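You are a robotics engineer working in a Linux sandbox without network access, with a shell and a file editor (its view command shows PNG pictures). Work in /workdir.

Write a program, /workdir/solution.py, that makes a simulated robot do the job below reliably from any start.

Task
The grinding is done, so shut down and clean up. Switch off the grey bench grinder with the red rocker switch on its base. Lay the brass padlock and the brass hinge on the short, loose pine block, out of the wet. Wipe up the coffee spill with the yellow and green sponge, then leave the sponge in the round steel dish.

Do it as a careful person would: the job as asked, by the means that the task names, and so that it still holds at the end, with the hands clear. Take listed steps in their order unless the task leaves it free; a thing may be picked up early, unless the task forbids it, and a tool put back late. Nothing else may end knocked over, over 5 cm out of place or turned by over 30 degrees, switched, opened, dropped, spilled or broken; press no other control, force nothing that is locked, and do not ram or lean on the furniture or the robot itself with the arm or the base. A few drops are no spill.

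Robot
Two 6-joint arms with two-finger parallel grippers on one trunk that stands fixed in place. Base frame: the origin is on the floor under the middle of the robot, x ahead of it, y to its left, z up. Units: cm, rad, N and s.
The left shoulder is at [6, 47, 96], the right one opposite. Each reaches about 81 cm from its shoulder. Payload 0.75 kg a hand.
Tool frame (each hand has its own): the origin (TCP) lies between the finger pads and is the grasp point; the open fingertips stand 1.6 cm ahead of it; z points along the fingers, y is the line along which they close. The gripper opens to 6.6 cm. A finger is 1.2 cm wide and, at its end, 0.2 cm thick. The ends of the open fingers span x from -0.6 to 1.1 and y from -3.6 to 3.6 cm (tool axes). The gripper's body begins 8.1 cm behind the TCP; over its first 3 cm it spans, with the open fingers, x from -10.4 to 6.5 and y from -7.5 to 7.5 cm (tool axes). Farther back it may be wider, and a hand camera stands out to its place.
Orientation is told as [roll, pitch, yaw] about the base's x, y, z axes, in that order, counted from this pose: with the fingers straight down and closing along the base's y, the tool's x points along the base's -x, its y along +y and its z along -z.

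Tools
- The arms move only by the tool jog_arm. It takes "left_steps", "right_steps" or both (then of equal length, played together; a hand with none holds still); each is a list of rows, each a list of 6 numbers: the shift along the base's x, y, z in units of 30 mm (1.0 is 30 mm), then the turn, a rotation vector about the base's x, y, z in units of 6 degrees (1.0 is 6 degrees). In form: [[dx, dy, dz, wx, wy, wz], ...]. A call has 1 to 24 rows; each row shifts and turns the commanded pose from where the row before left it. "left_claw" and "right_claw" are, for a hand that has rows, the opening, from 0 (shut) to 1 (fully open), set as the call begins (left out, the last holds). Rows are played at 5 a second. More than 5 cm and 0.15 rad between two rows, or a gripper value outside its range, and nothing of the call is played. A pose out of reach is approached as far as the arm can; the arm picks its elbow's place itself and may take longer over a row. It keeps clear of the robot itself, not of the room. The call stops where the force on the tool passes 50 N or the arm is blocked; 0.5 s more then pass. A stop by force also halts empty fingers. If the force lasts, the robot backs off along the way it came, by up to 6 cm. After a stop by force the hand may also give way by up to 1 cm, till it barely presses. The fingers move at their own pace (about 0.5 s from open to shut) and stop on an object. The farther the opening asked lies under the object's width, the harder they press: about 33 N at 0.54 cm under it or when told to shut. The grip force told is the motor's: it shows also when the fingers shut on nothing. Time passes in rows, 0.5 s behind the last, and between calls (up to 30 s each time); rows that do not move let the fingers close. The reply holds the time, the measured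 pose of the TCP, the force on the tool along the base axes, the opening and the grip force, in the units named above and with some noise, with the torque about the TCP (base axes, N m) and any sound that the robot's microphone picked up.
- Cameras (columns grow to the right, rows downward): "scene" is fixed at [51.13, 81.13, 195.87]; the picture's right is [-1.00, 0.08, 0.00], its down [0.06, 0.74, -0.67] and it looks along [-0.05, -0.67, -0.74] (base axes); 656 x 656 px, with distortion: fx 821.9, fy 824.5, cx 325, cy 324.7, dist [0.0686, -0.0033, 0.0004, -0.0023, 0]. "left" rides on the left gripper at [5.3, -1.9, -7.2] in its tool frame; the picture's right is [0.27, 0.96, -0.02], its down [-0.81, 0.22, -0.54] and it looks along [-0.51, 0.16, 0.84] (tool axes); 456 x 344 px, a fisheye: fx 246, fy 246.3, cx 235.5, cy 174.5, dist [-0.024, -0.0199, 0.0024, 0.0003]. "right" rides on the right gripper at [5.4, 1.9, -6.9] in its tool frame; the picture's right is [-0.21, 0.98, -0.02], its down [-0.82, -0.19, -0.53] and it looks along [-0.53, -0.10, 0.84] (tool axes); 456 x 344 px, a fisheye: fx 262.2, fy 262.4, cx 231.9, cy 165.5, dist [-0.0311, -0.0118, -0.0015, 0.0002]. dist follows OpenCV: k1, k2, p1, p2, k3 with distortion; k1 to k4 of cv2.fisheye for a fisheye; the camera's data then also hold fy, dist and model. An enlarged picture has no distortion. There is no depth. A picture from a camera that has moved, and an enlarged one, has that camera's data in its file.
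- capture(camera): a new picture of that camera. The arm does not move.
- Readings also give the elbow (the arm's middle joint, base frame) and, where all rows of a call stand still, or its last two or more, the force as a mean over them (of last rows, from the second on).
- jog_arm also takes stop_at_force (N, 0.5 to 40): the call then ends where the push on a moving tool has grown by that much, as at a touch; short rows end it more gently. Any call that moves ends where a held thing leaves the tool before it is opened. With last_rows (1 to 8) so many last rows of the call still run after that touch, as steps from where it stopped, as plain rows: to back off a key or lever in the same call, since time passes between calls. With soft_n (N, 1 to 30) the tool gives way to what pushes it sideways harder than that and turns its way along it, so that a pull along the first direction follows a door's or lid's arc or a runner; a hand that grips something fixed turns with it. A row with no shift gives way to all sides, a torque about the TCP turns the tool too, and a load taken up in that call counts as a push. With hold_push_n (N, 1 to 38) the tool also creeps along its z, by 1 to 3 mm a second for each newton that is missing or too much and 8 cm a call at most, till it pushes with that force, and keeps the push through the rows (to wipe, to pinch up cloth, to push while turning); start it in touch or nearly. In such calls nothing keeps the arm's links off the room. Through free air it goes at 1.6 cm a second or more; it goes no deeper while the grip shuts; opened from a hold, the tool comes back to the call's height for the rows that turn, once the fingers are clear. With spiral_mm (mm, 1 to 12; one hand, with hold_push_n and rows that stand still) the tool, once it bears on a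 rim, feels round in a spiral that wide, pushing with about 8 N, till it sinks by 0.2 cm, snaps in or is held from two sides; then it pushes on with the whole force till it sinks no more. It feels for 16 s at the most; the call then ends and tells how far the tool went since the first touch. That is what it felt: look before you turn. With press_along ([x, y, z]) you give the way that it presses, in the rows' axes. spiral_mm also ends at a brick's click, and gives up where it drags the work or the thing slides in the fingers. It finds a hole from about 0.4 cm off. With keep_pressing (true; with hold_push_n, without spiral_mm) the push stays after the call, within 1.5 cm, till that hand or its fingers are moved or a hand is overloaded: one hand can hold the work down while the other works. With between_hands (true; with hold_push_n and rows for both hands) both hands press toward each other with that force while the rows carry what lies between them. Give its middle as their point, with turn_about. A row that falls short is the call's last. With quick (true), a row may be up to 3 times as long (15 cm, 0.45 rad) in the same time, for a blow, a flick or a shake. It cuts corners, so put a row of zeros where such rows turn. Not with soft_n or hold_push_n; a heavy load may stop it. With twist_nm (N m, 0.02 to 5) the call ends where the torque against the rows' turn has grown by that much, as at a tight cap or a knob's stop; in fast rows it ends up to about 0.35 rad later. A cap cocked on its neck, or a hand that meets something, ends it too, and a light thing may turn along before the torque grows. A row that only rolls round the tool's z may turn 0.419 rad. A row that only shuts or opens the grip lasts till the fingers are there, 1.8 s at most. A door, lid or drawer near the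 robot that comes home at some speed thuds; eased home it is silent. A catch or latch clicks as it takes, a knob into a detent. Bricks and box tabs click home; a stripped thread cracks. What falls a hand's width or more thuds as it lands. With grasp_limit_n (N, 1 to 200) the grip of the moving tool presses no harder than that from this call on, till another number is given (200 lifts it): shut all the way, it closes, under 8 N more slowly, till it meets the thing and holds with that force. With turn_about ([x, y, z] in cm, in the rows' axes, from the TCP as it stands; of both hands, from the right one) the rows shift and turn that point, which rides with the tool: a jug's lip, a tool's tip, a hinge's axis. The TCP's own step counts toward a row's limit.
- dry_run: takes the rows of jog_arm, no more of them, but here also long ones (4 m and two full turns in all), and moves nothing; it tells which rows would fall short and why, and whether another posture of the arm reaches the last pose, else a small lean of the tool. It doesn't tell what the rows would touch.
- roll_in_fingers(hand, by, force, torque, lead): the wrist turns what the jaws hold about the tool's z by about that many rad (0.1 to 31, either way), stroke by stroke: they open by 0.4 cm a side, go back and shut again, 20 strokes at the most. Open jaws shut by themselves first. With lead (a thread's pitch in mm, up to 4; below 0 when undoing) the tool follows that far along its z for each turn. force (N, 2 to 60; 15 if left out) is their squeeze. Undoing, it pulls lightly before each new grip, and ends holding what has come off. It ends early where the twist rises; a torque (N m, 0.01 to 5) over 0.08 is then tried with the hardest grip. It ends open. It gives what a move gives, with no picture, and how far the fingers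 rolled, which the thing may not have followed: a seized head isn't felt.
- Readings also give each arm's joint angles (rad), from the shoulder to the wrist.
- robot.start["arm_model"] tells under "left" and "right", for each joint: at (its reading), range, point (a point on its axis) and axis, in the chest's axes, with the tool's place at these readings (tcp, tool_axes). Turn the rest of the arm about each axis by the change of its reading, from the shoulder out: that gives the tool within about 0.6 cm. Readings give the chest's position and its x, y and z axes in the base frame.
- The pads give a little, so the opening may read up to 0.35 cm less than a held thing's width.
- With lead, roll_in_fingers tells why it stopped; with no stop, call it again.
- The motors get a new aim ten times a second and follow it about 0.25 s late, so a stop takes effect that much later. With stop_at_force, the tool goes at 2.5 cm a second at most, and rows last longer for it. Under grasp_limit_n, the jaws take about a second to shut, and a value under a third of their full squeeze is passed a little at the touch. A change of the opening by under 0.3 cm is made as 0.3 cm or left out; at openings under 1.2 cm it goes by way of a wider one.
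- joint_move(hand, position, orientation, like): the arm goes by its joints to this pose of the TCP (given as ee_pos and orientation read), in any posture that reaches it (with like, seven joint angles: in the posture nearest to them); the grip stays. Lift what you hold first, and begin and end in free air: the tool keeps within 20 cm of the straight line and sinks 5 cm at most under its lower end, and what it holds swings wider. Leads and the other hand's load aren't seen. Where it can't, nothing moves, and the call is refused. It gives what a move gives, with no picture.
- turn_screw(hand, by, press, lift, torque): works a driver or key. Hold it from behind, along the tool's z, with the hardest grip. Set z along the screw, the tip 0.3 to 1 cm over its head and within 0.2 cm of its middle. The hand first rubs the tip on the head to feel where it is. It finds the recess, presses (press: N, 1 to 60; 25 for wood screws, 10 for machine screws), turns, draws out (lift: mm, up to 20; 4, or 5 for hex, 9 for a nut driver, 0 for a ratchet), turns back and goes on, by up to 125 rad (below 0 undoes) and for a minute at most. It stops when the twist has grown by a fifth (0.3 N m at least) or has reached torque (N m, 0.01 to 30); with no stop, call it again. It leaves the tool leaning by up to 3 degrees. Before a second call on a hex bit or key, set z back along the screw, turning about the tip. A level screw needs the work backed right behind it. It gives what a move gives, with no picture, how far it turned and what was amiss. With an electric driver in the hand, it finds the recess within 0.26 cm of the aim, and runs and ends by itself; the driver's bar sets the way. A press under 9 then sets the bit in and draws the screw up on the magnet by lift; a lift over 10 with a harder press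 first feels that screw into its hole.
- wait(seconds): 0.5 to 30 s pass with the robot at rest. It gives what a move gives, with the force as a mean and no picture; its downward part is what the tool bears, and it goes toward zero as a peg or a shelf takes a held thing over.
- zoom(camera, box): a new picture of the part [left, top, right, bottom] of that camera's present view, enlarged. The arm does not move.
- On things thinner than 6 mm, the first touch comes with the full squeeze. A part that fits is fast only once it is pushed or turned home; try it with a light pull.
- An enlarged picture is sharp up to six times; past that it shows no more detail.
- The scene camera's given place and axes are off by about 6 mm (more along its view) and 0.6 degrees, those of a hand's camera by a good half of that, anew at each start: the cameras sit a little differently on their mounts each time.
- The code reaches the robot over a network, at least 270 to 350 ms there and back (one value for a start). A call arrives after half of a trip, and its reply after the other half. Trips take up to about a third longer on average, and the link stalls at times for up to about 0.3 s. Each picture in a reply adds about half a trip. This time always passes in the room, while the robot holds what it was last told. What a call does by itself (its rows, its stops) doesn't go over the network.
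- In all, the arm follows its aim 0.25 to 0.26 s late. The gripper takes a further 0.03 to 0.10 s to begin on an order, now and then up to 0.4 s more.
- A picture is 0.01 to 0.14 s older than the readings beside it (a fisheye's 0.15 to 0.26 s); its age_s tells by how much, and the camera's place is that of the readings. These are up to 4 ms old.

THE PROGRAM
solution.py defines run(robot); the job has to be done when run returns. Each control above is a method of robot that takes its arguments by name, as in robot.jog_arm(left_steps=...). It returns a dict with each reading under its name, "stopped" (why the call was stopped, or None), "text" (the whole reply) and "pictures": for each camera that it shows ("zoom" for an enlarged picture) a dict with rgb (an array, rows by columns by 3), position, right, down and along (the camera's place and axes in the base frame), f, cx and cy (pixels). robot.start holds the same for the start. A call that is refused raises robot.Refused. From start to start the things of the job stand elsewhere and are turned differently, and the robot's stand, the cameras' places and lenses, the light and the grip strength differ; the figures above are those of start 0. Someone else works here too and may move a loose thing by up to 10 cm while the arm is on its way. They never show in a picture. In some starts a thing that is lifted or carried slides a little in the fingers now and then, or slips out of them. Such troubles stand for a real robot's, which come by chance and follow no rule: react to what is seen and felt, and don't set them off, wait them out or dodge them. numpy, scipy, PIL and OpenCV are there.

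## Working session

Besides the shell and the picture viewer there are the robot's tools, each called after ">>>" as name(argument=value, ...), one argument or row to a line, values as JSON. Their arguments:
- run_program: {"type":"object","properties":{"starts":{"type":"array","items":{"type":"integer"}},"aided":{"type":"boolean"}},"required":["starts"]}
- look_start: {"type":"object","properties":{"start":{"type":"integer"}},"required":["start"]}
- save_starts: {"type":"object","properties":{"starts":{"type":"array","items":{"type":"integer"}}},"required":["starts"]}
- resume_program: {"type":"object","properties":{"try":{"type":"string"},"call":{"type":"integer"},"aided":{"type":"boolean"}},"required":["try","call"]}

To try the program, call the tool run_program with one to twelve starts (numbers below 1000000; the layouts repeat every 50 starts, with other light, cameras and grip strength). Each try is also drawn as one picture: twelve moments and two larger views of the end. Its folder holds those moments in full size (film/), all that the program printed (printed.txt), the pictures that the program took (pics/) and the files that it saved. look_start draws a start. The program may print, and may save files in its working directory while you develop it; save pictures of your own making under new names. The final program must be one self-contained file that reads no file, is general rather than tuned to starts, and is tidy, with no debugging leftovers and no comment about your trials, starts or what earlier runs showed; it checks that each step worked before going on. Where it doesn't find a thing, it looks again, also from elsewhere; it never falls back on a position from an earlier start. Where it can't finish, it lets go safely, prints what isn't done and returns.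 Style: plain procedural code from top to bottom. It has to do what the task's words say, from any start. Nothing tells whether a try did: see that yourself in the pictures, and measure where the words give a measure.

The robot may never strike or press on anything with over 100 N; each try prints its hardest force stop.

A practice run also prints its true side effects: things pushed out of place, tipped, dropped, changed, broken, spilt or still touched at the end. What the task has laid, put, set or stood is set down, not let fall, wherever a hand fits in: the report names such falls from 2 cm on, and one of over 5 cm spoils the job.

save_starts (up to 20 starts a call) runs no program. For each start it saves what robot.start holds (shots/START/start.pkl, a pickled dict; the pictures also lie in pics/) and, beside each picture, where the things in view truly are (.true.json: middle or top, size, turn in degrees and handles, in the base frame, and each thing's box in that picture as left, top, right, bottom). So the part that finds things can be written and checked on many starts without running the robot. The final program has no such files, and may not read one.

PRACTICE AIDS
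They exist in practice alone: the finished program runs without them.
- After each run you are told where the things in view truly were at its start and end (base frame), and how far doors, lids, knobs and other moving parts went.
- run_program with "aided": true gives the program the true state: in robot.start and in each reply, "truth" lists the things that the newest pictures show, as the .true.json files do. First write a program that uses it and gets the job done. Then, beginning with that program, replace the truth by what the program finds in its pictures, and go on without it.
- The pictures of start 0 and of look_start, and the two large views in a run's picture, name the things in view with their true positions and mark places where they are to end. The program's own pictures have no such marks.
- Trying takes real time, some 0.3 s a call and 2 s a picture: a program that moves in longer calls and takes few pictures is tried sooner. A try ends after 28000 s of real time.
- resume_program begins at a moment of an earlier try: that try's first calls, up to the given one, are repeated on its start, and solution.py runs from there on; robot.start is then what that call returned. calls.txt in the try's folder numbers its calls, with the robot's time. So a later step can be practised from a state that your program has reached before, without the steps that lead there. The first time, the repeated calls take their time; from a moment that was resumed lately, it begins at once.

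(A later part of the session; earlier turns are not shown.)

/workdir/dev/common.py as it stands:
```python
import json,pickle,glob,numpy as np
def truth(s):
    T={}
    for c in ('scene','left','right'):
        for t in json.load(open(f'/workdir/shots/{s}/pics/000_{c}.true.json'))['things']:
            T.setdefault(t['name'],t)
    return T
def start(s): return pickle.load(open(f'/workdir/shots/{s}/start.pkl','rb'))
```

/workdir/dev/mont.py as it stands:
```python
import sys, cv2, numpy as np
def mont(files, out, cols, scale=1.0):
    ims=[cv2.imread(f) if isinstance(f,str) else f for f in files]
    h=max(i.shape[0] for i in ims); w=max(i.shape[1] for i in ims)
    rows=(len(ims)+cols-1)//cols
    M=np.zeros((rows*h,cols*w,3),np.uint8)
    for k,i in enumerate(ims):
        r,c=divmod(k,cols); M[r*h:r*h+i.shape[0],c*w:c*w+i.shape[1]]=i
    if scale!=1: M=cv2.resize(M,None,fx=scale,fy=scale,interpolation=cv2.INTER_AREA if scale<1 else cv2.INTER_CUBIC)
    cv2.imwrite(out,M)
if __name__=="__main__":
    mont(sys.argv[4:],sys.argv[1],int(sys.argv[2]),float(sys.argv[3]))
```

>>> run_program(
  starts=[3],
  aided=true,
)

```text
start 3: the program ran to its end; ended at 14 s after 18 calls; force stops 0; side effects: sponge was laid on the spill, not wiped over it; picture: runs/003_start3/film.png
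truly, at the start (base frame, cm): bench grinder switch middle [76.7, -33.1, 88.5], turned to 7.0 degrees (shut -7.0, open 7.0); padlock middle [49.2, 13.5, 86.5], turned -155.0 degrees; pine block middle [33.9, 1.0, 87.9], turned 144.0 degrees; hinge middle [36.1, 19.1, 86.1], turned -37.0 degrees; sponge middle [47.4, -35.2, 87.3]; steel parts dish middle [58.5, -19.5, 87.9], turned -44.0 degrees; sanding block middle [56.0, 5.0, 87.2], turned 4.0 degrees; bench battery charger middle [60.9, 15.8, 88.2], turned -85.0 degrees; thick screw middle [47.3, 31.6, 86.0], turned -104.0 degrees; bench charger plug middle [60.6, -7.7, 86.4], turned -84.0 degrees; thick screw middle [54.1, 26.6, 86.0], turned -58.0 degrees
truly, at the end (base frame, cm): bench grinder switch middle [76.7, -33.1, 88.5], turned to 7.0 degrees (shut -7.0, open 7.0); padlock middle [49.2, 13.5, 86.5], turned -155.0 degrees; pine block middle [33.9, 1.0, 87.9], turned 144.0 degrees; hinge middle [36.1, 19.1, 86.1], turned -37.0 degrees; sponge middle [47.4, -35.2, 87.3]; steel parts dish middle [58.5, -19.5, 87.9], turned -44.0 degrees; bench charger plug middle [60.6, -7.7, 86.4], turned -84.0 degrees; sanding block middle [56.0, 5.0, 87.2], turned 4.0 degrees; bench battery charger middle [60.9, 15.8, 88.2], turned -85.0 degrees; thick screw middle [47.3, 31.6, 86.0], turned -104.0 degrees; thick screw middle [54.1, 26.6, 86.0], turned -58.0 degrees; bench grinder wheels middle [84.2, -33.4, 98.2], turned to 354995.3 degrees (shut 0.0, open 180.0)
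truly, parts that move: bench grinder switch turns from -7 (shut) to 7 (open) degrees: 7 at the start, 7 to 7 on the way, 7 at the end; bench grinder wheels turns from 0 (shut) to 180 (open) degrees: 179073 at the start, 179073 to 354995 on the way, 354995 at the end
e': [47.4, -35.2, 87.3], 'corners': [[52.1, -32.6, 86.0], [43.1, -31.9, 87.4], [42.7, -37.8, 86.0], [51.6, -38.5, 86.0]], 'top_z': 88.9}, {'name': 'steel parts dish', 'centre': [58.5, -19.5, 87.9], 'size': [15.0, 14.6, 4.4], 'yaw': -44.0, 'tilt': 0, 'foot_top_z': [85.7, 90.1]}, {'name': 'bench charger plug', 'centre': [60.6, -7.7, 86.4], 'size': [3.5, 1.4, 7.5], 'yaw': -84.0, 'tilt': 90, 'foot_top_z': [85.7, 87.1]}, {'name': 'sanding block', 'centre': [56.0, 5.0, 87.2], 'size': [11.0, 6.2, 3.0], 'yaw': 4.0, 'tilt': 0, 'foot_top_z': [85.7, 88.7]}, {'name': 'bench battery charger', 'centre': [60.9, 15.8, 88.2], 'size': [8.6, 13.1, 5.0], 'yaw': -85.0, 'tilt': 0, 'foot_top_z': [85.7, 90.7]}, {'name': 'thick screw', 'centre': [47.3, 31.6, 86.0], 'size': [4.7, 0.9, 0.9], 'yaw': -104.0, 'tilt': 3, 'foot_top_z': [85.4, 86.6]}, {'name': 'thick screw', 'centre': [54.1, 26.6, 86.0], 'size': [4.7, 0.9, 0.9], 'yaw': -58.0, 'tilt': 3, 'foot_top_z': [85.4, 86.6]}, {'name': 'bench grinder wheels', 'centre': [84.2, -33.4, 98.2], 'moves': 'turns', 'axis': [-0.05, -1.0, 0.0], 'pivot': [84.2, -33.4, 98.2], 'now': 307459.4, 'shut_open': [0.0, 180.0]}], 'pictures': {}}
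{'zoom': {'position': array([ 38.43, -25.4 , 118.35]), 'right': array([ 0.2374,  0.9681, -0.0809]), 'down': array([ 0.8117, -0.152 ,  0.5639]), 'along': array([ 0.5336, -0.1995, -0.8219]), 'f': 369.3, 'cx': 231.4, 'cy': 217.9, 'age_s': 0.193, 'rgb': (456, 456, 3)}}
{'zoom': {'position': array([ 38.43, -25.4 , 118.35]), 'right': array([ 0.2374,  0.9681, -0.0809]), 'down': array([ 0.8117, -0.152 ,  0.5639]), 'along': array([ 0.5336, -0.1995, -0.8219]), 'f': 106.3, 'cx': 227.8, 'cy': 227.8, 'age_s': 0.198, 'rgb': (456, 456, 3)}}
taken
time_s: 13.9
left_ee_pos: [28.57, 5.37, 109.82]
left_orientation: [0.012, 0.007, -0.002]
left_contact_force: [8.4, -15.4, 11.0]
left_mean force: [8.22, -15.94, 11.44]
left_torque: [0.27, 0.15, -0.01]
left_finger_gap: 6.6
left_finger_force: 0.0
left_joint angles: [1.073, 0.49, 0.0, 0.737, 0.002, 1.929, 1.072]
left_elbow: [15.21, 30.0, 119.68]
right_ee_pos: [43.91, -26.89, 111.04]
right_orientation: [-0.004, 0.016, 0.004]
right_contact_force: [-18.0, -10.3, -14.1]
right_mean force: [-19.81, -9.63, -14.29]
right_torque: [0.12, -0.36, -0.08]
right_finger_gap: 0.0
right_finger_force: 22.9
right_joint angles: [0.485, 0.291, 0.0, 1.011, 0.005, 1.857, 0.483]
right_elbow: [18.7, -40.27, 123.0]
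chest position: [-0.01, -0.01, 95.99]
chest axes: [[1.0, 0.0, 0.0], [0.0, 1.0, 0.0], [0.0, 0.0, 1.0]]
```

```bash
cd /workdir/runs/003_start3; ls . pics film; cat calls.txt; cut -c1-900 printed.txt | sed -n 2,50p | cut -c1-500; python3 /workdir/dev/mont.py /workdir/dev/m1.png 3 0.9 $(ls pics/*zoom*.png | head -6)
```

```text
.:
calls.txt
film
film.png
pics
printed.txt
solution.py

film:
00_0s.png
01_0s.png
02_6s.png
03_6s.png
04_6s.png
05_6s.png
06_11s.png
07_11s.png
08_11s.png
09_11s.png
10_14s.png
11_14s.png

pics:
000_left.json
000_left.png
000_right.json
000_right.png
000_scene.json
000_scene.png
001_zoom.json
001_zoom.png
002_zoom.json
002_zoom.png
003_zoom.json
003_zoom.png
004_zoom.json
004_zoom.png
005_zoom.json
005_zoom.png
017_zoom.json
017_zoom.png
018_zoom.json
018_zoom.png
019_right.json
019_right.png
1 0.2 s zoom
2 0.7 s zoom
3 1.2 s zoom
4 1.6 s zoom
5 2.1 s zoom
6 3.8 s jog_arm
7 4.9 s jog_arm
8 5.9 s jog_arm
9 6.9 s jog_arm
10 7.9 s jog_arm
11 8.9 s jog_arm
12 10.0 s jog_arm
13 11.0 s jog_arm
14 11.3 s dry_run
15 11.6 s zoom
16 12.1 s zoom
17 12.5 s capture
18 13.9 s wait
{'stopped': None, 'text': '3.01 times; it has an f, cx and cy of its own', '3.01 times; it has an f, cx and cy of its own': '', 'pictures': {'zoom': {'position': array([ 30.11,  61.73, 159.1 ]), 'right': array([-0.9812, -0.1928,  0.    ]), 'down': array([-0.1302,  0.6627, -0.7374]), 'along': array([ 0.1422, -0.7236, -0.6754]), 'f': 2071.9, 'cx': 785.4, 'cy': 611.8, 'age_s': 0.054, 'rgb': (656, 656, 3)}}}
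{'stopped': None, 'text': '10.99 times; it has an f, cx and cy of its own', '10.99 times; it has an f, cx and cy of its own': '', 'pictures': {'zoom': {'position': array([ 30.11,  61.73, 159.1 ]), 'right': array([-0.9812, -0.1928,  0.    ]), 'down': array([-0.1302,  0.6627, -0.7374]), 'along': array([ 0.1422, -0.7236, -0.6754]), 'f': 7571.3, 'cx': 2008.7, 'cy': 1367.9, 'age_s': 0.043, 'rgb': (656, 656, 3)}}}
{'stopped': None, 'text': '6.00 times; it has an f, cx and cy of its own', '6.00 times; it has an f, cx and cy of its own': '', 'pictures': {'zoom': {'position': array([ 30.11,  61.73, 159.1 ]), 'right': array([-0.9812, -0.1928,  0.    ]), 'down': array([-0.1302,  0.6627, -0.7374]), 'along': array([ 0.1422, -0.7236, -0.6754]), 'f': 4136.3, 'cx': 214.2, 'cy': -921.6, 'age_s': 0.022, 'rgb': (656, 656, 3)}}}
{'stopped': None, 'text': '5.99 times; it has an f, cx and cy of its own', '5.99 times; it has an f, cx and cy of its own': '', 'pictures': {'zoom': {'position': array([ 30.11,  61.73, 159.1 ]), 'right': array([-0.9812, -0.1928,  0.    ]), 'down': array([-0.1302,  0.6627, -0.7374]), 'along': array([ 0.1422, -0.7236, -0.6754]), 'f': 4130.3, 'cx': 780.6, 'cy': -573.7, 'age_s': 0.047, 'rgb': (656, 656, 3)}}}
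time_s: 3.8
left_ee_pos: [28.57, 5.37, 109.82]
left_orientation: [0.012, 0.007, -0.002]
left_contact_force: [8.3, -16.5, 11.2]
left_torque: [0.28, 0.17, 0.02]
left_finger_gap: 6.6
left_finger_force: 0.0
left_joint angles: [1.073, 0.49, 0.0, 0.737, 0.002, 1.929, 1.072]
left_elbow: [15.21, 30.0, 119.68]
right_ee_pos: [43.75, -26.95, 109.84]
right_orientation: [-0.004, 0.016, 0.002]
right_contact_force: [-17.5, -9.9, -12.0]
right_torque: [0.1, -0.32, -0.09]
right_finger_gap: 0.0
right_finger_force: 22.8
right_joint angles: [0.485, 0.271, 0.0, 1.08, 0.005, 1.806, 0.483]
right_elbow: [18.21, -40.59, 123.29]
right joints allow a turn about the tool's z of: [2.443, -3.491]
chest position: [-0.01, -0.01, 95.99]
chest axes: [[1.0, 0.0, 0.0], [0.0, 1.0, 0.0], [0.0, 0.0, 1.0]]
['stopped', 'text', 'time_s', 'left_ee_pos', 'left_orientation', 'left_contact_force', 'left_torque', 'left_finger_gap', 'left_finger_force', 'left_joint angles', 'left_elbow', 'right_ee_pos', 'right_orientation', 'right_contact_force', 'right_torque', 'right_finger_gap', 'right_finger_force', 'right_joint angles', 'right_elbow', "right joints allow a turn about the tool's z of", 'chest position', 'chest axes', 'truth', 'pictures']
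[]
4.9 [43.86, -26.93, 109.83] [-0.004, 0.016, 0.004] [-18.9, -9.1, -14.0] 0.0
5.9 [43.86, -26.93, 109.83] [-0.004, 0.016, 0.004] [-19.7, -9.2, -12.5] 0.0
6.9 [43.86, -26.93, 109.83] [-0.004, 0.016, 0.004] [-19.3, -8.4, -13.5] 0.0
7.9 [43.87, -26.92, 110.1] [-0.004, 0.016, 0.004] [-19.5, -9.6, -13.3]
8.9 [43.89, -26.91, 110.39] [-0.004, 0.016, 0.004] [-19.4, -8.8, -13.4]
10.0 [43.88, -26.9, 110.69] [-0.004, 0.016, 0.004] [-20.0, -9.3, -14.1]
11.0 [43.9, -26.89, 111.04] [-0.004, 0.016, 0.004] [-20.1, -9.8, -13.8]
{'stopped': None, 'text': 'right hand would fall short: row 1, 2, 3, 4 (row 1: joint 5 at its end (1 is at the shoulder); short by 8.1 cm and 0.0 rad; no clear posture reaches the last pose from here)', 'right hand would fall short': 'row 1, 2, 3, 4 (row 1: joint 5 at its end (1 is at the shoulder); short by 8.1 cm and 0.0 rad; no clear posture reaches the last pose from here)', 'truth': [{'name': 'bench grinder switch', 'centre': [76.7, -33.1, 88.5], 'handles': [[76.6, -33.1, 87.5]], 'moves': '
{'zoom': {'position': array([ 38.43, -25.4 , 118.35]), 'right': array([ 0.2374,  0.9681, -0.0809]), 'down': array([ 0.8117, -0.152 ,  0.5639]), 'along': array([ 0.5336, -0.1995, -0.8219]), 'f': 369.3, 'cx': 231.4, 'cy': 217.9, 'age_s': 0.193, 'rgb': (456, 456, 3)}}
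{'zoom': {'position': array([ 38.43, -25.4 , 118.35]), 'right': array([ 0.2374,  0.9681, -0.0809]), 'down': array([ 0.8117, -0.152 ,  0.5639]), 'along': array([ 0.5336, -0.1995, -0.8219]), 'f': 106.3, 'cx': 227.8, 'cy': 227.8, 'age_s': 0.198, 'rgb': (456, 456, 3)}}
taken
time_s: 13.9
left_ee_pos: [28.57, 5.37, 109.82]
left_orientation: [0.012, 0.007, -0.002]
left_contact_force: [8.4, -15.4, 11.0]
left_mean force: [8.22, -15.94, 11.44]
left_torque: [0.27, 0.15, -0.01]
left_finger_gap: 6.6
left_finger_force: 0.0
left_joint angles: [1.073, 0.49, 0.0, 0.737, 0.002, 1.929, 1.072]
left_elbow: [15.21, 30.0, 119.68]
right_ee_pos: [43.91, -26.89, 111.04]
right_orientation: [-0.004, 0.016, 0.004]
```

View /workdir/dev/m1.png

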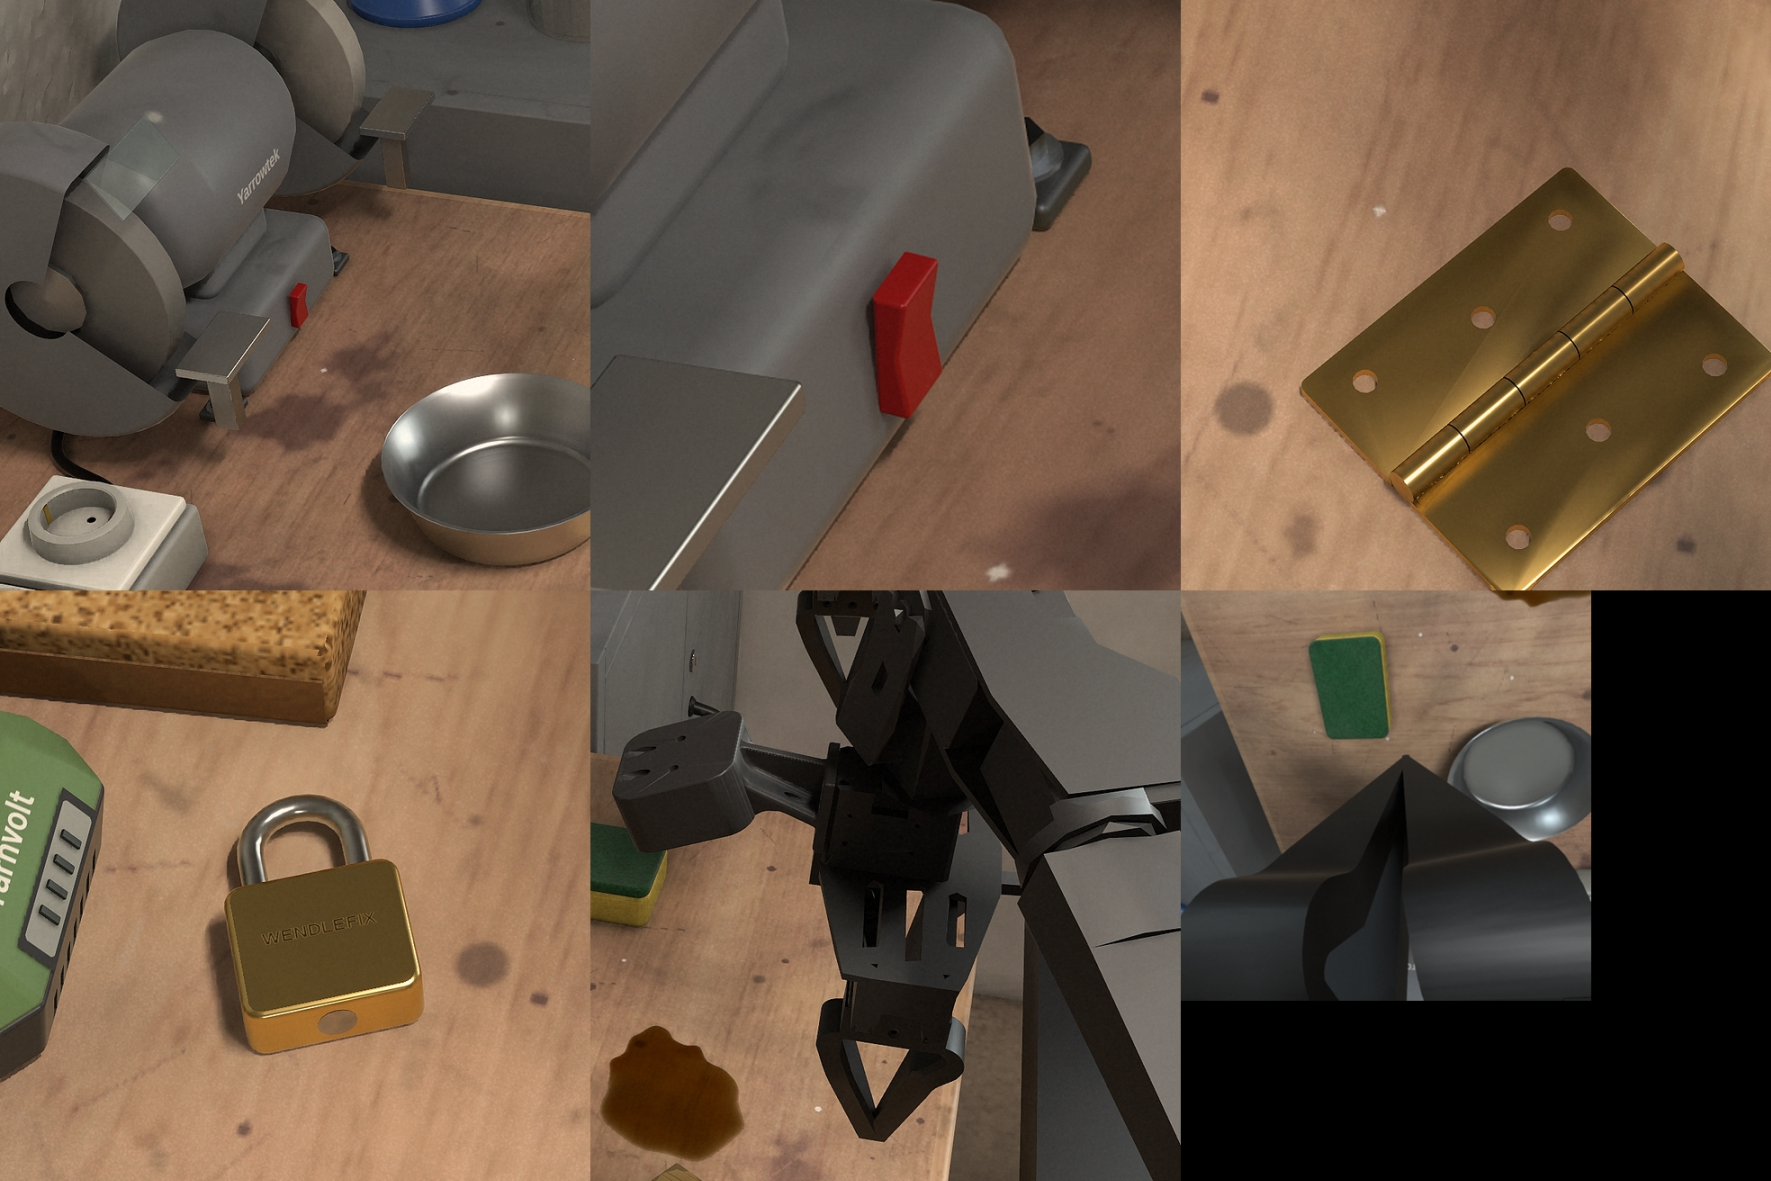

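```bash
cd /workdir; head -c 600 runs/003_start3/printed.txt; echo; cat > dev/geo.py <<'E'
import numpy as np, cv2
from scipy.spatial.transform import Rotation as Rot
def axes(p): return np.array([p['right'],p['down'],p['along']],float)
def project(p,P):
    c=(np.asarray(P,float)-p['position'])@axes(p).T
    x,y,z=c[...,0],c[...,1],c[...,2]
    k=p.get('dist')
    if p.get('model')=='fisheye':
        r=np.maximum(np.hypot(x,y),1e-9); t=np.arctan2(r,z)
        d=t*(1+k[0]*t**2+k[1]*t**4+k[2]*t**6+k[3]*t**8)/r
        a,b=x*d,y*d
    else:
        z=np.maximum(z,1e-3)
        a,b=x/z,y/z
        if k is not None:
            r2=a*a+b*b; g=1+k[0]*r2+k[1]*r2**2+k[4]*r2**3
            a,b=a*g+2*k[2]*a*b+k[3]*(r2+2*a*a),b*g+k[2]*(r2+2*b*b)+2*k[3]*a*b
    return np.stack([p['cx']+p['f']*a,p['cy']+p.get('fy',p['f'])*b],-1)
E
cd dev; python3 - <<'E'
from common import *; from geo import *
from scipy.optimize import least_squares
import itertools
np.set_printoptions(precision=2,suppress=True,linewidth=150)
def corners(t):
    R=Rot.from_euler('z',t['yaw'],degrees=True).as_matrix()
    return np.array([t['centre']+R@(np.array(s)*t['size']/2) for s in itertools.product((-1,1),repeat=3)])
for cam in ('scene','left'):
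  for s in range(0,14):
    S=start(s); p=S['pictures'][cam]
    th=[t for t in json.load(open(f'/workdir/shots/{s}/pics/000_{cam}.true.json'))['things'] if 'box' in t and t['name'] in('pine block','sanding block','steel plate','hinge','padlock','thick screw')]
    def res(v):
        q=dict(p); R=Rot.from_rotvec(v[:3]).as_matrix()
        for k in('right','down','along'): q[k]=R@p[k]
        q['position']=p['position']+v[3:]
        out=[]
        for t in th:
            u=project(q,corners(t)); out+=list(np.r_[u.min(0),u.max(0)]-t['box'])
        return np.r_[out,v[3:]*0.5]
    r=least_squares(res,np.zeros(6),loss='soft_l1')
    print(cam,s,len(th),np.degrees(r.x[:3]),r.x[3:],np.median(np.abs(res(np.zeros(6)))).round(1),np.median(np.abs(r.fun)).round(1))
E
```

```text
[{'name': 'bench grinder switch', 'centre': [76.7, -33.1, 88.5], 'handles': [[76.6, -33.1, 87.5]], 'moves': 'turns', 'axis': [-0.05, -1.0, 0.0], 'pivot': [76.8, -33.1, 88.5], 'now': 7.0, 'shut_open': [-7.0, 7.0]}, {'name': 'padlock', 'centre': [49.2, 13.5, 86.5], 'size': [4.2, 6.4, 1.6], 'yaw': -155.0, 'tilt': 0, 'foot_top_z': [85.7, 87.2]}, {'name': 'pine block', 'centre': [33.9, 1.0, 87.9], 'size': [15.0, 9.0, 4.4], 'yaw': 144.0, 'tilt': 0, 'foot_top_z': [85.7, 90.1]}, {'name': 'hinge', 'centre': [36.1, 19.1, 86.1], 'size': [3.7, 8.2, 0.8], 'yaw': -37.0, 'tilt': 0, 'foot_top_z': [85.7, 86.4]
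scene 0 8 [1.66 0.32 0.47] [ 0.66 -2.13  4.14] 3.1 1.7
scene 1 8 [ 0.06  0.28 -0.2 ] [ 1.2   0.07 -0.39] 3.7 0.7
scene 2 6 [-0.29 -0.38  0.16] [-1.27 -1.18  1.23] 4.3 0.6
scene 3 6 [ 0.08 -0.59  0.2 ] [-0.76  0.43  1.39] 2.9 0.9
scene 4 5 [ 0.73  1.79 -0.28] [ 2.75 -1.44  0.65] 2.2 1.1
scene 5 6 [ 0.28 -0.85 -0.26] [-0.78 -0.19  0.22] 4.5 0.7
scene 6 8 [-0.36 -1.35  0.05] [-0.76 -0.22  0.65] 8.9 0.7
scene 7 6 [-0.39  0.64 -0.42] [ 0.71 -0.18  1.42] 1.2 0.6
scene 8 8 [0.66 0.61 0.53] [ 0.91 -0.32  1.78] 1.5 0.7
scene 9 5 [ 1.14 -0.24 -0.03] [ 0.08 -0.23  1.72] 3.2 0.7
scene 10 7 [-0.01 -0.2   0.27] [ 0.14 -0.15  0.3 ] 1.1 0.5
scene 11 6 [0.19 0.42 0.3 ] [ 0.74 -1.34  1.62] 2.8 0.7
scene 12 4 [ 0.22  0.54 -0.35] [-0.31 -1.01  0.14] 1.0 0.3
scene 13 7 [ 0.13 -0.13  0.11] [-0.05 -0.54  1.39] 1.8 0.7
left 0 5 [-1.55 -0.62  2.01] [ 0.14 -0.69  0.02] 3.6 1.0
left 1 6 [-1.74 -1.74 -4.17] [-0.35  0.74 -0.02] 7.3 1.2
left 2 5 [ 0.12  2.33 -1.13] [ 0.53  0.62 -0.27] 3.0 0.6
left 3 5 [ 1.3  -3.43  0.67] [-0.34 -1.37 -0.47] 5.9 0.5
left 4 5 [-0.89  3.33 -1.64] [-1.16  0.95  3.38] 2.4 1.7
left 5 5 [-0.2   0.51  3.03] [-0.04 -0.18  0.29] 5.5 0.6
left 6 6 [ 6.51 -5.7   1.32] [-0.8  -2.1  -2.11] 7.4 1.0
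left 7 6 [ 0.79 -3.85  1.25] [-1.26 -1.75 -1.21] 2.7 1.4
left 8 6 [ 1.99 -1.1  -0.45] [ 0.28 -0.27 -1.15] 3.3 2.7
left 9 5 [ 3.85 -1.23 -1.86] [ 0.11 -0.43 -0.06] 3.8 0.6
left 10 6 [ 5.9  -3.55 -1.97] [ 0.06 -0.32 -1.34] 10.0 1.4
left 11 5 [ 3.37 -0.28  1.14] [ 0.77 -0.46 -0.44] 7.0 1.0
left 12 3 [1.38 1.38 0.04] [ 0.   -0.01  0.05] 3.7 1.4
left 13 5 [ 2.55 -2.98 -1.07] [-0.11 -0.82 -1.14] 5.0 1.0
```

```bash
cd /workdir/dev; python3 - <<'E'
from common import *; from geo import *
np.set_printoptions(precision=1,suppress=True,linewidth=150)
rows=[]
for s in range(40):
    T=truth(s); sw=np.array(T['bench grinder switch']['centre']); 
    sh=np.array([6,47*np.sign(sw[1]),96]); L=np.array([6,47,96]); R=np.array([6,-47,96])
    d=(sw-sh)[:2]; D=np.linalg.norm(d); u=d/D; n=np.array([-u[1],u[0]])
    di=(np.array(T['steel parts dish']['centre'])-sw)[:2]
    h=lambda n_,o: np.linalg.norm((np.array(T[n_]['centre'])-o)[:2])
    rows.append((D,s,np.linalg.norm(sw-sh),sw[2],di@u,di@n,h('steel parts dish',sh),h('sponge',sh),h('pine block',L),h('pine block',R),h('padlock',L),h('hinge',L)))
for r in sorted(rows): print('D %.1f s%2d 3d %.1f z %.1f dish along %.1f side %.1f | dish %.0f sponge %.0f blockL %.0f blockR %.0f pad %.0f hinge %.0f'%r)
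m=start(0)['arm_model']['right']; P=np.array(m['point']); print(np.linalg.norm(P[3]-P[1]),np.linalg.norm(P[5]-P[3]),np.linalg.norm(m['tcp']-P[5]), np.arctan2(np.hypot(*(P[3]-P[1])[:2]),P[3,2])-m['at'][1])
E
```

```text
D 71.5 s38 3d 72.0 z 87.9 dish along -10.7 side 12.3 | dish 62 sponge 39 blockL 61 blockR 55 pad 43 hinge 45
D 72.1 s 3 3d 72.4 z 88.5 dish along -15.2 side 16.9 | dish 59 sponge 43 blockL 54 blockR 56 pad 55 hinge 41
D 72.5 s37 3d 72.9 z 88.5 dish along -11.3 side 18.7 | dish 64 sponge 31 blockL 56 blockR 61 pad 38 hinge 29
D 73.6 s 7 3d 74.0 z 88.7 dish along -15.7 side 13.1 | dish 59 sponge 35 blockL 47 blockR 68 pad 32 hinge 24
D 73.7 s 8 3d 74.1 z 88.0 dish along -7.9 side 10.4 | dish 67 sponge 34 blockL 57 blockR 55 pad 43 hinge 31
D 74.1 s22 3d 74.3 z 89.7 dish along -17.3 side 10.0 | dish 58 sponge 34 blockL 49 blockR 58 pad 33 hinge 40
D 74.3 s14 3d 74.6 z 89.2 dish along -11.1 side 20.5 | dish 66 sponge 50 blockL 43 blockR 71 pad 50 hinge 33
D 74.5 s33 3d 74.8 z 89.4 dish along -17.7 side 10.8 | dish 58 sponge 43 blockL 46 blockR 68 pad 45 hinge 35
D 74.9 s23 3d 75.2 z 89.5 dish along -10.7 side 8.5 | dish 65 sponge 44 blockL 56 blockR 63 pad 52 hinge 36
D 75.3 s11 3d 75.6 z 89.6 dish along -11.6 side 11.9 | dish 65 sponge 33 blockL 49 blockR 59 pad 52 hinge 39
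D 75.6 s 9 3d 75.9 z 89.6 dish along -9.7 side 15.5 | dish 68 sponge 38 blockL 53 blockR 70 pad 52 hinge 44
D 76.0 s30 3d 76.3 z 89.1 dish along -10.0 side 11.3 | dish 67 sponge 51 blockL 43 blockR 67 pad 47 hinge 28
D 76.3 s12 3d 76.5 z 89.6 dish along -10.8 side 11.7 | dish 66 sponge 39 blockL 48 blockR 65 pad 53 hinge 41
D 76.6 s15 3d 76.8 z 89.7 dish along -11.3 side 19.7 | dish 68 sponge 54 blockL 50 blockR 65 pad 49 hinge 36
D 76.6 s 1 3d 77.1 z 87.9 dish along -16.1 side 7.9 | dish 61 sponge 47 blockL 57 blockR 62 pad 42 hinge 43
D 76.9 s21 3d 77.3 z 88.4 dish along -13.7 side 19.4 | dish 66 sponge 52 blockL 58 blockR 59 pad 45 hinge 44
D 77.0 s36 3d 77.3 z 88.6 dish along -10.8 side 14.7 | dish 68 sponge 41 blockL 57 blockR 53 pad 52 hinge 41
D 77.4 s34 3d 77.7 z 89.8 dish along -14.6 side 6.2 | dish 63 sponge 43 blockL 54 blockR 60 pad 36 hinge 28
D 77.7 s24 3d 78.1 z 88.4 dish along -9.4 side 6.6 | dish 69 sponge 51 blockL 55 blockR 57 pad 41 hinge 29
D 78.0 s31 3d 78.4 z 88.4 dish along -9.7 side 12.8 | dish 70 sponge 33 blockL 58 blockR 61 pad 30 hinge 45
D 78.3 s 2 3d 78.6 z 88.8 dish along -16.1 side 8.9 | dish 63 sponge 38 blockL 51 blockR 70 pad 45 hinge 32
D 78.6 s19 3d 79.0 z 87.9 dish along -7.7 side 11.0 | dish 72 sponge 35 blockL 46 blockR 62 pad 42 hinge 36
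D 78.7 s28 3d 78.9 z 89.7 dish along -24.5 side 0.7 | dish 54 sponge 52 blockL 28 blockR 107 pad 49 hinge 29
D 78.9 s17 3d 79.2 z 89.5 dish along -13.4 side 13.5 | dish 67 sponge 40 blockL 53 blockR 66 pad 30 hinge 34
D 78.9 s27 3d 79.4 z 87.8 dish along -10.0 side 16.2 | dish 71 sponge 32 blockL 55 blockR 67 pad 54 hinge 40
D 79.2 s 0 3d 79.5 z 88.7 dish along -10.1 side 17.2 | dish 71 sponge 34 blockL 53 blockR 63 pad 44 hinge 36
D 79.3 s 4 3d 79.6 z 88.8 dish along -12.4 side 10.3 | dish 68 sponge 45 blockL 64 blockR 63 pad 50 hinge 45
D 79.4 s 6 3d 79.7 z 89.1 dish along -13.4 side 3.2 | dish 66 sponge 40 blockL 61 blockR 49 pad 55 hinge 43
D 79.5 s18 3d 79.8 z 89.5 dish along -14.5 side 10.4 | dish 66 sponge 41 blockL 50 blockR 65 pad 38 hinge 26
D 79.9 s35 3d 80.3 z 88.6 dish along -13.5 side 4.8 | dish 67 sponge 41 blockL 66 blockR 56 pad 52 hinge 44
D 80.0 s 5 3d 80.4 z 88.1 dish along -17.8 side 7.0 | dish 63 sponge 37 blockL 49 blockR 61 pad 51 hinge 30
D 80.4 s16 3d 80.7 z 88.5 dish along -13.4 side 10.0 | dish 68 sponge 49 blockL 53 blockR 58 pad 43 hinge 41
D 80.6 s20 3d 81.0 z 87.9 dish along -13.2 side 14.3 | dish 69 sponge 43 blockL 49 blockR 61 pad 45 hinge 30
D 80.7 s10 3d 81.0 z 89.0 dish along -15.0 side 13.4 | dish 67 sponge 57 blockL 53 blockR 62 pad 47 hinge 41
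D 80.7 s13 3d 81.1 z 87.8 dish along -16.9 side 8.0 | dish 64 sponge 39 blockL 51 blockR 56 pad 49 hinge 39
D 80.9 s39 3d 81.3 z 88.5 dish along -24.4 side 7.0 | dish 57 sponge 50 blockL 26 blockR 100 pad 45 hinge 38
D 81.2 s26 3d 81.6 z 88.4 dish along -14.1 side 6.2 | dish 67 sponge 64 blockL 36 blockR 118 pad 54 hinge 48
D 81.6 s29 3d 82.0 z 88.6 dish along -17.4 side 5.6 | dish 64 sponge 41 blockL 52 blockR 63 pad 49 hinge 33
D 81.8 s32 3d 82.1 z 88.9 dish along -17.0 side 19.9 | dish 68 sponge 43 blockL 49 blockR 69 pad 48 hinge 31
D 82.0 s25 3d 82.2 z 89.5 dish along -15.9 side 7.6 | dish 67 sponge 47 blockL 68 blockR 57 pad 46 hinge 50
30.58517778271037 30.002394904407215 19.97434604686722 0.19598973695555927
```

```bash
cd /workdir; cat > dev/lib0.py <<'E'
import numpy as np, cv2, pickle
from scipy.spatial.transform import Rotation as Rot
np.set_printoptions(precision=2,suppress=True,linewidth=170)
DOWN=np.diag([-1.,1,-1])
SH={'left':np.array([6,47,96.]),'right':np.array([6,-47,96.])}
class G: r=None; robot=None
def axes(p): return np.array([p['right'],p['down'],p['along']],float)
def project(p,P):
    c=(np.asarray(P,float)-p['position'])@axes(p).T
    x,y,z=c[...,0],c[...,1],c[...,2]
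    k=p.get('dist')
    if p.get('model')=='fisheye':
        r=np.maximum(np.hypot(x,y),1e-9); t=np.arctan2(r,z)
        d=t*(1+k[0]*t**2+k[1]*t**4+k[2]*t**6+k[3]*t**8)/r
        a,b=x*d,y*d
    else:
        z=np.maximum(z,1e-3); a,b=x/z,y/z
        if k is not None:
            r2=a*a+b*b; g=1+k[0]*r2+k[1]*r2**2+k[4]*r2**3
            a,b=a*g+2*k[2]*a*b+k[3]*(r2+2*a*a),b*g+k[2]*(r2+2*b*b)+2*k[3]*a*b
    return np.stack([p['cx']+p['f']*a,p['cy']+p.get('fy',p['f'])*b],-1)
def pose(h):
    return np.array(G.r[h+'_ee_pos']),Rot.from_euler('xyz',G.r[h+'_orientation']).as_matrix()@DOWN
def ori(yaw,lean=0,roll=0):
    return Rot.from_euler('ZYZ',[yaw,-lean,roll],degrees=True).as_matrix()@DOWN
def bearing(h,p): return np.degrees(np.arctan2(p[1]-SH[h][1],p[0]-SH[h][0]))
def jog(h,d,w=(0,0,0),claw=None,step=3.0,still=0,**kw):
    d=np.array(d,float); w=np.array(w,float)
    n=max(1,int(np.ceil(max(np.linalg.norm(d)/step,np.linalg.norm(w)/0.12))))
    rows=[list(map(float,np.r_[d/n/3,np.degrees(w)/n/6]))]*n+[[0]*6]*still
    for i in range(0,len(rows),24):
        a={h+'_steps':rows[i:i+24]}
        if claw is not None: a[h+'_claw']=claw
        G.r=G.robot.jog_arm(**a,**kw)
        if G.r['stopped']: print('  STOP',G.r['stopped']); break
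    return G.r
def move(h,p,R=None,it=1,**kw):
    for i in range(it):
        q,Q=pose(h)
        jog(h,np.array(p)-q,Rot.from_matrix(R@Q.T).as_rotvec() if R is not None else (0,0,0),**kw)
STD=('time_s','left_','right_','chest','right joints','left joints')
def show(h,tag=''):
    r=G.r; extra=[l for l in r['text'].split('\n') if not l.startswith(STD)]
    print(tag,r['time_s'],r[h+'_ee_pos'],np.degrees(r[h+'_orientation']).round(1),'F',r[h+'_contact_force'],'gap',r[h+'_finger_gap'],r[h+'_finger_force'],extra or '')
def szoom(P,rad=15):
    sc=G.scene; u=project(sc,P); r=rad*sc['f']/np.linalg.norm(np.array(P)-sc['position']); u=np.clip(u,r,656-r)
    return G.robot.zoom(camera='scene',box=[int(u[0]-r),int(u[1]-r),int(u[0]+r),int(u[1]+r)])['pictures']['zoom']
def tr(r=None): return {t['name']:t for t in (r or G.r)['truth']}
def init(robot):
    G.robot=robot; G.r=robot.start
    c=robot.capture(camera='scene'); G.scene=c['pictures']['scene']
    if 'left_ee_pos' not in G.r: G.r=robot.wait(seconds=0.5)
    return tr(c) if 'truth' in c else None
E
cat > dev/e1.py <<'E'
def run(robot):
    T=init(robot); h='right'; zb=T['pine block']['foot_top_z'][0]
    for lean,x in ((0,52),(45,62),(62,68),(76,70)):
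        p=np.array([x,-30,zb+(3 if lean<50 else 7)]); R=ori(bearing(h,p),lean)
        move(h,p+[0,0,10],R,claw=0); move(h,p,R,it=2); show(h,'lean %d'%lean)
        f0=G.r[h+'_contact_force'][2]
        for i in range(16):
            jog(h,[0,0,-0.5]); print('   cmd %.1f meas %.2f'%(p[2]-0.5*(i+1)-zb,G.r[h+'_ee_pos'][2]-zb),G.r[h+'_contact_force'],G.r[h+'_torque'],np.degrees(G.r[h+'_orientation']).round(1))
            if G.r[h+'_ee_pos'][2]-(p[2]-0.5*(i+1))>1.2 or G.r['stopped']: break
        szoom(pose(h)[0]+[-6,0,3],13)
        jog(h,[0,0,8]); show(h,'up')
E
cat dev/lib0.py dev/e1.py > solution.py
```

```text
(no output)
```

>>> run_program(
  starts=[0],
  aided=true,
)

```text
start 0: the program ran to its end; ended at 65 s after 53 calls; force stops 0; side effects: sponge was laid on the spill, not wiped over it; picture: runs/004_start0/film.png
truly, at the start (base frame, cm): bench grinder switch middle [81.6, -23.5, 88.7], turned to 7.0 degrees (shut -7.0, open 7.0); padlock middle [46.0, 29.2, 86.7], turned 108.0 degrees; pine block middle [40.2, 6.2, 88.1], turned 54.0 degrees; hinge middle [30.1, 20.7, 86.3], turned -4.0 degrees; sponge middle [37.5, -34.4, 87.5]; steel parts dish middle [66.9, -10.1, 88.1], turned -73.0 degrees; sanding block middle [58.1, 12.0, 87.4], turned 3.0 degrees; thick screw middle [51.4, 36.4, 86.3], turned 61.0 degrees; bench battery charger middle [61.3, 23.6, 88.4], turned -79.0 degrees; driver chuck middle [60.0, 34.7, 104.9], turned to 0.0 degrees (shut 0.0, open 360.0); steel plate middle [36.5, 46.0, 86.3], turned -34.0 degrees; measuring jug middle [66.8, -64.7, 97.2], turned -57.0 degrees; bench charger plug middle [65.0, 4.1, 86.6], turned -95.0 degrees; thick screw middle [49.3, 42.2, 86.3], turned -99.0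 degrees; thick screw middle [56.6, 40.9, 86.3], turned -24.0 degrees; driver trigger middle [66.5, 36.6, 100.5], slid to -0.0 (shut 0.0, open 0.7)
truly, at the end (base frame, cm): bench grinder switch middle [81.6, -23.5, 88.7], turned to 7.0 degrees (shut -7.0, open 7.0); padlock middle [46.0, 29.2, 86.7], turned 108.0 degrees; pine block middle [40.2, 6.2, 88.1], turned 54.0 degrees; hinge middle [30.1, 20.7, 86.3], turned -4.0 degrees; sponge middle [37.5, -34.4, 87.5]; steel parts dish middle [66.9, -10.1, 88.1], turned -73.0 degrees; bench grinder wheels middle [89.2, -23.2, 98.4], turned to 1260030.5 degrees (shut 0.0, open 180.0); hard-wired grinder flex middle [89.6, -8.2, 86.8]; sanding block middle [58.1, 12.0, 87.4], turned 3.0 degrees; thick screw middle [51.4, 36.4, 86.3], turned 61.0 degrees; measuring jug middle [66.8, -64.7, 97.2], turned -57.0 degrees; bench battery charger middle [61.3, 23.6, 88.4], turned -79.0 degrees; driver chuck middle [60.0, 34.7, 104.9], turned to 0.0 degrees (shut 0.0, open 360.0); bench charger plug middle [65.0, 4.1, 86.6], turned -95.0 degrees; steel plate middle [36.5, 46.0, 86.3], turned -34.0 degrees; thick screw middle [49.3, 42.2, 86.3], turned -99.0 degrees
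truly, parts that move: bench grinder switch turns from -7 (shut) to 7 (open) degrees: 7 at the start, 7 to 7 on the way, 7 at the end; driver chuck turns from 0 (shut) to 360 (open) degrees: 0 at the start, 0 to 0 on the way, 0 at the end; driver trigger slides from 0 (shut) to 7 (open) mm: -0 at the start, -0 to -0 on the way, -0 at the end; bench grinder wheels turns from 0 (shut) to 180 (open) degrees: 224390 at the start, 224390 to 1.26003e+06 on the way, 1.26003e+06 at the end
25.6 
   cmd 2.5 meas 2.05 [-12.0, -4.5, 4.5] [-0.08, 0.48, -0.01] [  0.  -44.5  16.8]
   cmd 2.0 meas 2.01 [-10.4, -3.0, 7.3] [-0.19, 0.52, 0.04] [  0.  -44.9  16.8]
   cmd 1.5 meas 2.00 [-7.9, -1.7, 11.2] [-0.23, 0.59, 0.04] [  0.1 -45.6  16.7]
   cmd 1.0 meas 1.97 [-11.3, -3.5, 16.6] [-0.24, 0.72, 0.05] [  0.1 -45.9  16.6]
   cmd 0.5 meas 1.98 [-13.9, -4.0, 20.9] [-0.21, 0.89, 0.02] [  0.1 -46.4  16.6]
up 28.6 [61.79, -30.23, 91.46] [  0.1 -42.7  16.6] F [0.5, -0.4, -8.9] gap 0.0 25.2 
lean 62 33.5 [67.97, -30.07, 92.88] [  0.6 -62.2  14.9] F [1.0, 0.9, 4.7] gap 0.0 25.5 
   cmd 6.5 meas 6.33 [-0.8, -0.2, 6.0] [-0.21, 0.43, 0.01] [  0.8 -61.9  14.7]
   cmd 6.0 meas 5.89 [3.1, 0.6, 6.6] [-0.19, 0.46, 0.0] [  0.7 -62.1  14.8]
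   cmd 5.5 meas 5.29 [-0.4, 0.1, 5.7] [-0.16, 0.44, -0.01] [  0.8 -61.9  14.6]
   cmd 5.0 meas 4.83 [3.6, 0.8, 5.6] [-0.18, 0.45, 0.01] [  0.8 -62.1  14.7]
   cmd 4.5 meas 4.39 [3.0, 1.2, 5.8] [-0.2, 0.45, -0.02] [  0.7 -62.   14.8]
   cmd 4.0 meas 3.83 [0.5, -0.6, 6.0] [-0.2, 0.46, 0.02] [  0.8 -61.9  14.6]
   cmd 3.5 meas 3.44 [1.0, -0.4, 6.8] [-0.15, 0.44, 0.03] [  0.9 -62.   14.6]
   cmd 3.0 meas 2.92 [0.5, -0.7, 6.1] [-0.21, 0.45, 0.0] [  0.9 -61.9  14.5]
   cmd 2.5 meas 2.45 [4.3, 0.2, 6.1] [-0.19, 0.44, 0.05] [  0.8 -62.   14.6]
   cmd 2.0 meas 1.95 [0.7, 0.8, 6.2] [-0.13, 0.53, -0.08] [  0.6 -62.1  14.9]
   cmd 1.5 meas 2.04 [-2.1, -1.2, 10.2] [-0.3, 1.04, 0.07] [  0.7 -62.5  14.8]
   cmd 1.0 meas 2.13 [-7.2, -1.9, 16.2] [-0.43, 1.77, 0.16] [  1.1 -63.1  14.4]
   cmd 0.5 meas 2.22 [-11.0, -3.6, 18.4] [-0.48, 2.27, 0.23] [  1.5 -63.6  13.8]
up 49.4 [67.8, -30.33, 91.2] [  0.6 -59.4  14.6] F [-0.4, -0.3, -9.0] gap 0.0 26.0 
lean 76 54.2 [69.71, -29.98, 92.51] [  0.  -76.   15.4] F [-6.8, -0.2, 5.5] gap 0.0 26.0 
   cmd 6.5 meas 6.16 [-7.8, -1.7, 5.1] [-0.14, 0.48, -0.05] [ -0.1 -76.   15.4]
   cmd 6.0 meas 5.57 [-7.3, -0.4, 6.4] [-0.1, 0.48, -0.07] [  0.  -76.   15.4]
   cmd 5.5 meas 4.97 [-13.4, -2.8, 5.9] [-0.07, 0.48, -0.09] [ -0.1 -75.7  15.4]
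   cmd 5.0 meas 4.42 [-13.4, -4.0, 7.1] [-0.19, 0.53, 0.03] [  0.  -75.7  15.4]
   cmd 4.5 meas 4.50 [-14.6, -4.8, 10.6] [-0.31, 0.98, 0.05] [  0.2 -76.3  15.2]
   cmd 4.0 meas 4.58 [-17.2, -3.5, 14.8] [-0.31, 1.53, 0.04] [  0.9 -76.9  14.4]
   cmd 3.5 meas 4.69 [-18.0, -5.4, 17.0] [-0.45, 2.03, 0.13] [  1.6 -77.5  13.7]
   cmd 3.0 meas 4.71 [-20.1, -4.9, 19.2] [-0.5, 2.25, 0.15] [  2.1 -78.   13.1]
up 64.9 [69.73, -30.12, 93.55] [  0.6 -73.7  14.5] F [-0.5, -1.5, -9.7] gap 0.0 25.5
```

```bash
cd /workdir/runs/004_start0; head -14 printed.txt; python3 /workdir/dev/mont.py /workdir/dev/m1.png 4 0.7 $(ls pics/*zoom*.png | head -6)
```

```text
lean 0 7.4 [51.88, -29.79, 88.79] [-0.1  0.  20.2] F [0.9, 0.4, 5.9] gap 0.0 26.0 
   cmd 2.5 meas 2.39 [2.3, 1.2, 5.9] [-0.26, 0.38, 0.01] [ 0.1  0.1 20.1]
   cmd 2.0 meas 1.94 [1.3, 1.9, 6.2] [-0.27, 0.4, -0.02] [ 0.1  0.1 20.1]
   cmd 1.5 meas 1.60 [4.5, 2.4, 12.2] [-0.21, 0.47, 0.01] [ 0.1  0.1 20.1]
   cmd 1.0 meas 1.58 [4.5, 2.5, 19.3] [-0.31, 0.58, -0.01] [ 0.1  0.  20.1]
   cmd 0.5 meas 1.57 [2.2, 1.5, 23.3] [-0.26, 0.7, 0.02] [ 0.1 -0.4 20. ]
   cmd 0.0 meas 1.56 [-1.4, -0.6, 28.3] [-0.29, 0.81, -0.02] [ 0.1 -0.6 20. ]
up 15.8 [51.47, -29.99, 91.24] [ 0.2  2.7 20.1] F [-0.3, -1.3, -8.0] gap 0.0 26.4 
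lean 45 20.9 [61.67, -30.22, 88.49] [  0.3 -44.9  16.5] F [-16.0, -4.0, 1.6] gap 0.0 25.6 
   cmd 2.5 meas 2.05 [-12.0, -4.5, 4.5] [-0.08, 0.48, -0.01] [  0.  -44.5  16.8]
   cmd 2.0 meas 2.01 [-10.4, -3.0, 7.3] [-0.19, 0.52, 0.04] [  0.  -44.9  16.8]
   cmd 1.5 meas 2.00 [-7.9, -1.7, 11.2] [-0.23, 0.59, 0.04] [  0.1 -45.6  16.7]
   cmd 1.0 meas 1.97 [-11.3, -3.5, 16.6] [-0.24, 0.72, 0.05] [  0.1 -45.9  16.6]
   cmd 0.5 meas 1.98 [-13.9, -4.0, 20.9] [-0.21, 0.89, 0.02] [  0.1 -46.4  16.6]
```

View /workdir/dev/m1.png

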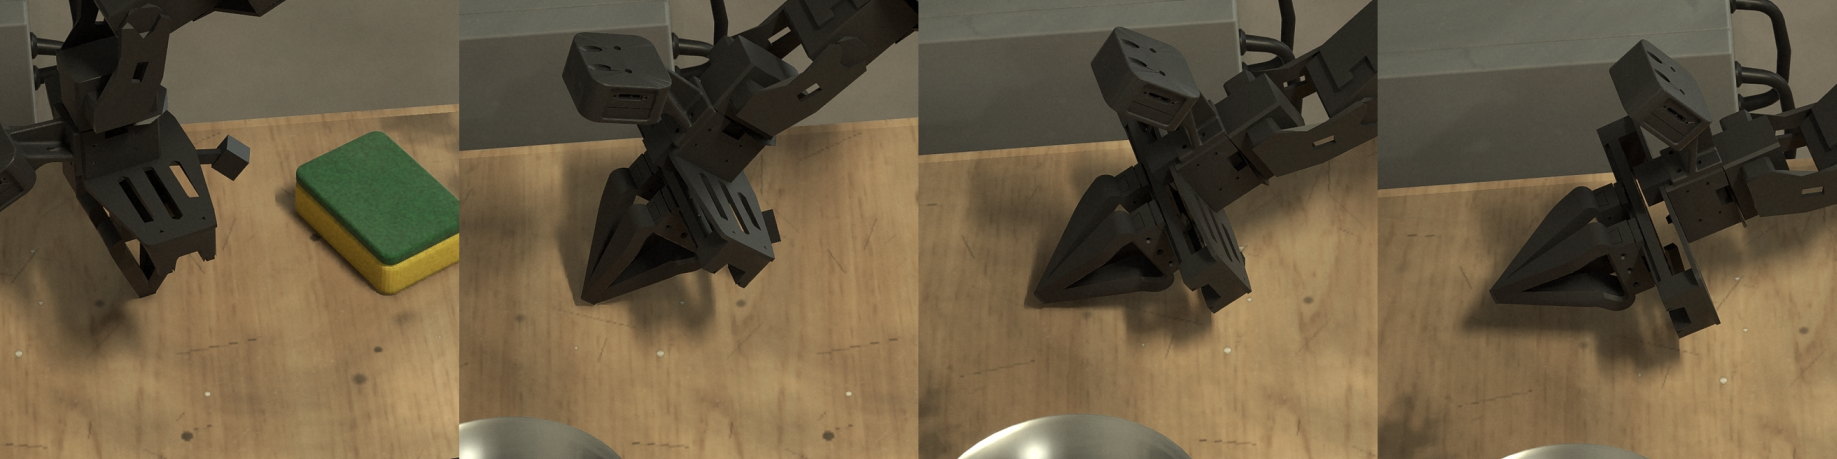

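```bash
cd /workdir; cat > dev/e2.py <<'E'
def hz(h,box=(100,40,356,296)): return G.robot.zoom(camera=h,box=list(box))
def run(robot):
    T=init(robot); h='right'; zb=T['pine block']['foot_top_z'][0]
    sw=np.array(T['bench grinder switch']['centre'])
    jog(h,[0,0,-6],claw=0); show(h,'down')
    for i in range(2): G.r=robot.wait(seconds=0.5); show(h)
    jog(h,[0,0,6]); show(h,'up')
    for i in range(3): G.r=robot.wait(seconds=0.5); show(h)
    b=bearing(h,sw); R=ori(b,47); u=np.array([np.cos(np.radians(b)),np.sin(np.radians(b)),0])
    tip=R@[-0.5,0,1.6]
    tgt=sw+[0,0,1.0]-tip
    move(h,tgt-12*u+[0,0,10],R,still=4); show(h); hz(h)
    move(h,tgt-3*u,R,it=2,still=3); show(h); hz(h)
    szoom(sw+[-5,0,5],13)
    for i in range(12):
        jog(h,0.4*u,still=2); z=hz(h) if i in(3,5,11) else G.r
        print(i,round(float((pose(h)[0]-tgt)@u),2),round(float((pose(h)[0]-tgt)[2]),2),G.r[h+'_contact_force'],tr(z).get('bench grinder switch',{}).get('now'),[l for l in G.r['text'].split('\n') if not l.startswith(STD)])
    szoom(sw,4)
    jog(h,-5*u); show(h)
    for i in range(4): G.r=robot.wait(seconds=3); show(h)
    hz(h)
E
cat dev/lib0.py dev/e2.py > solution.py
```

```text
(no output)
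```

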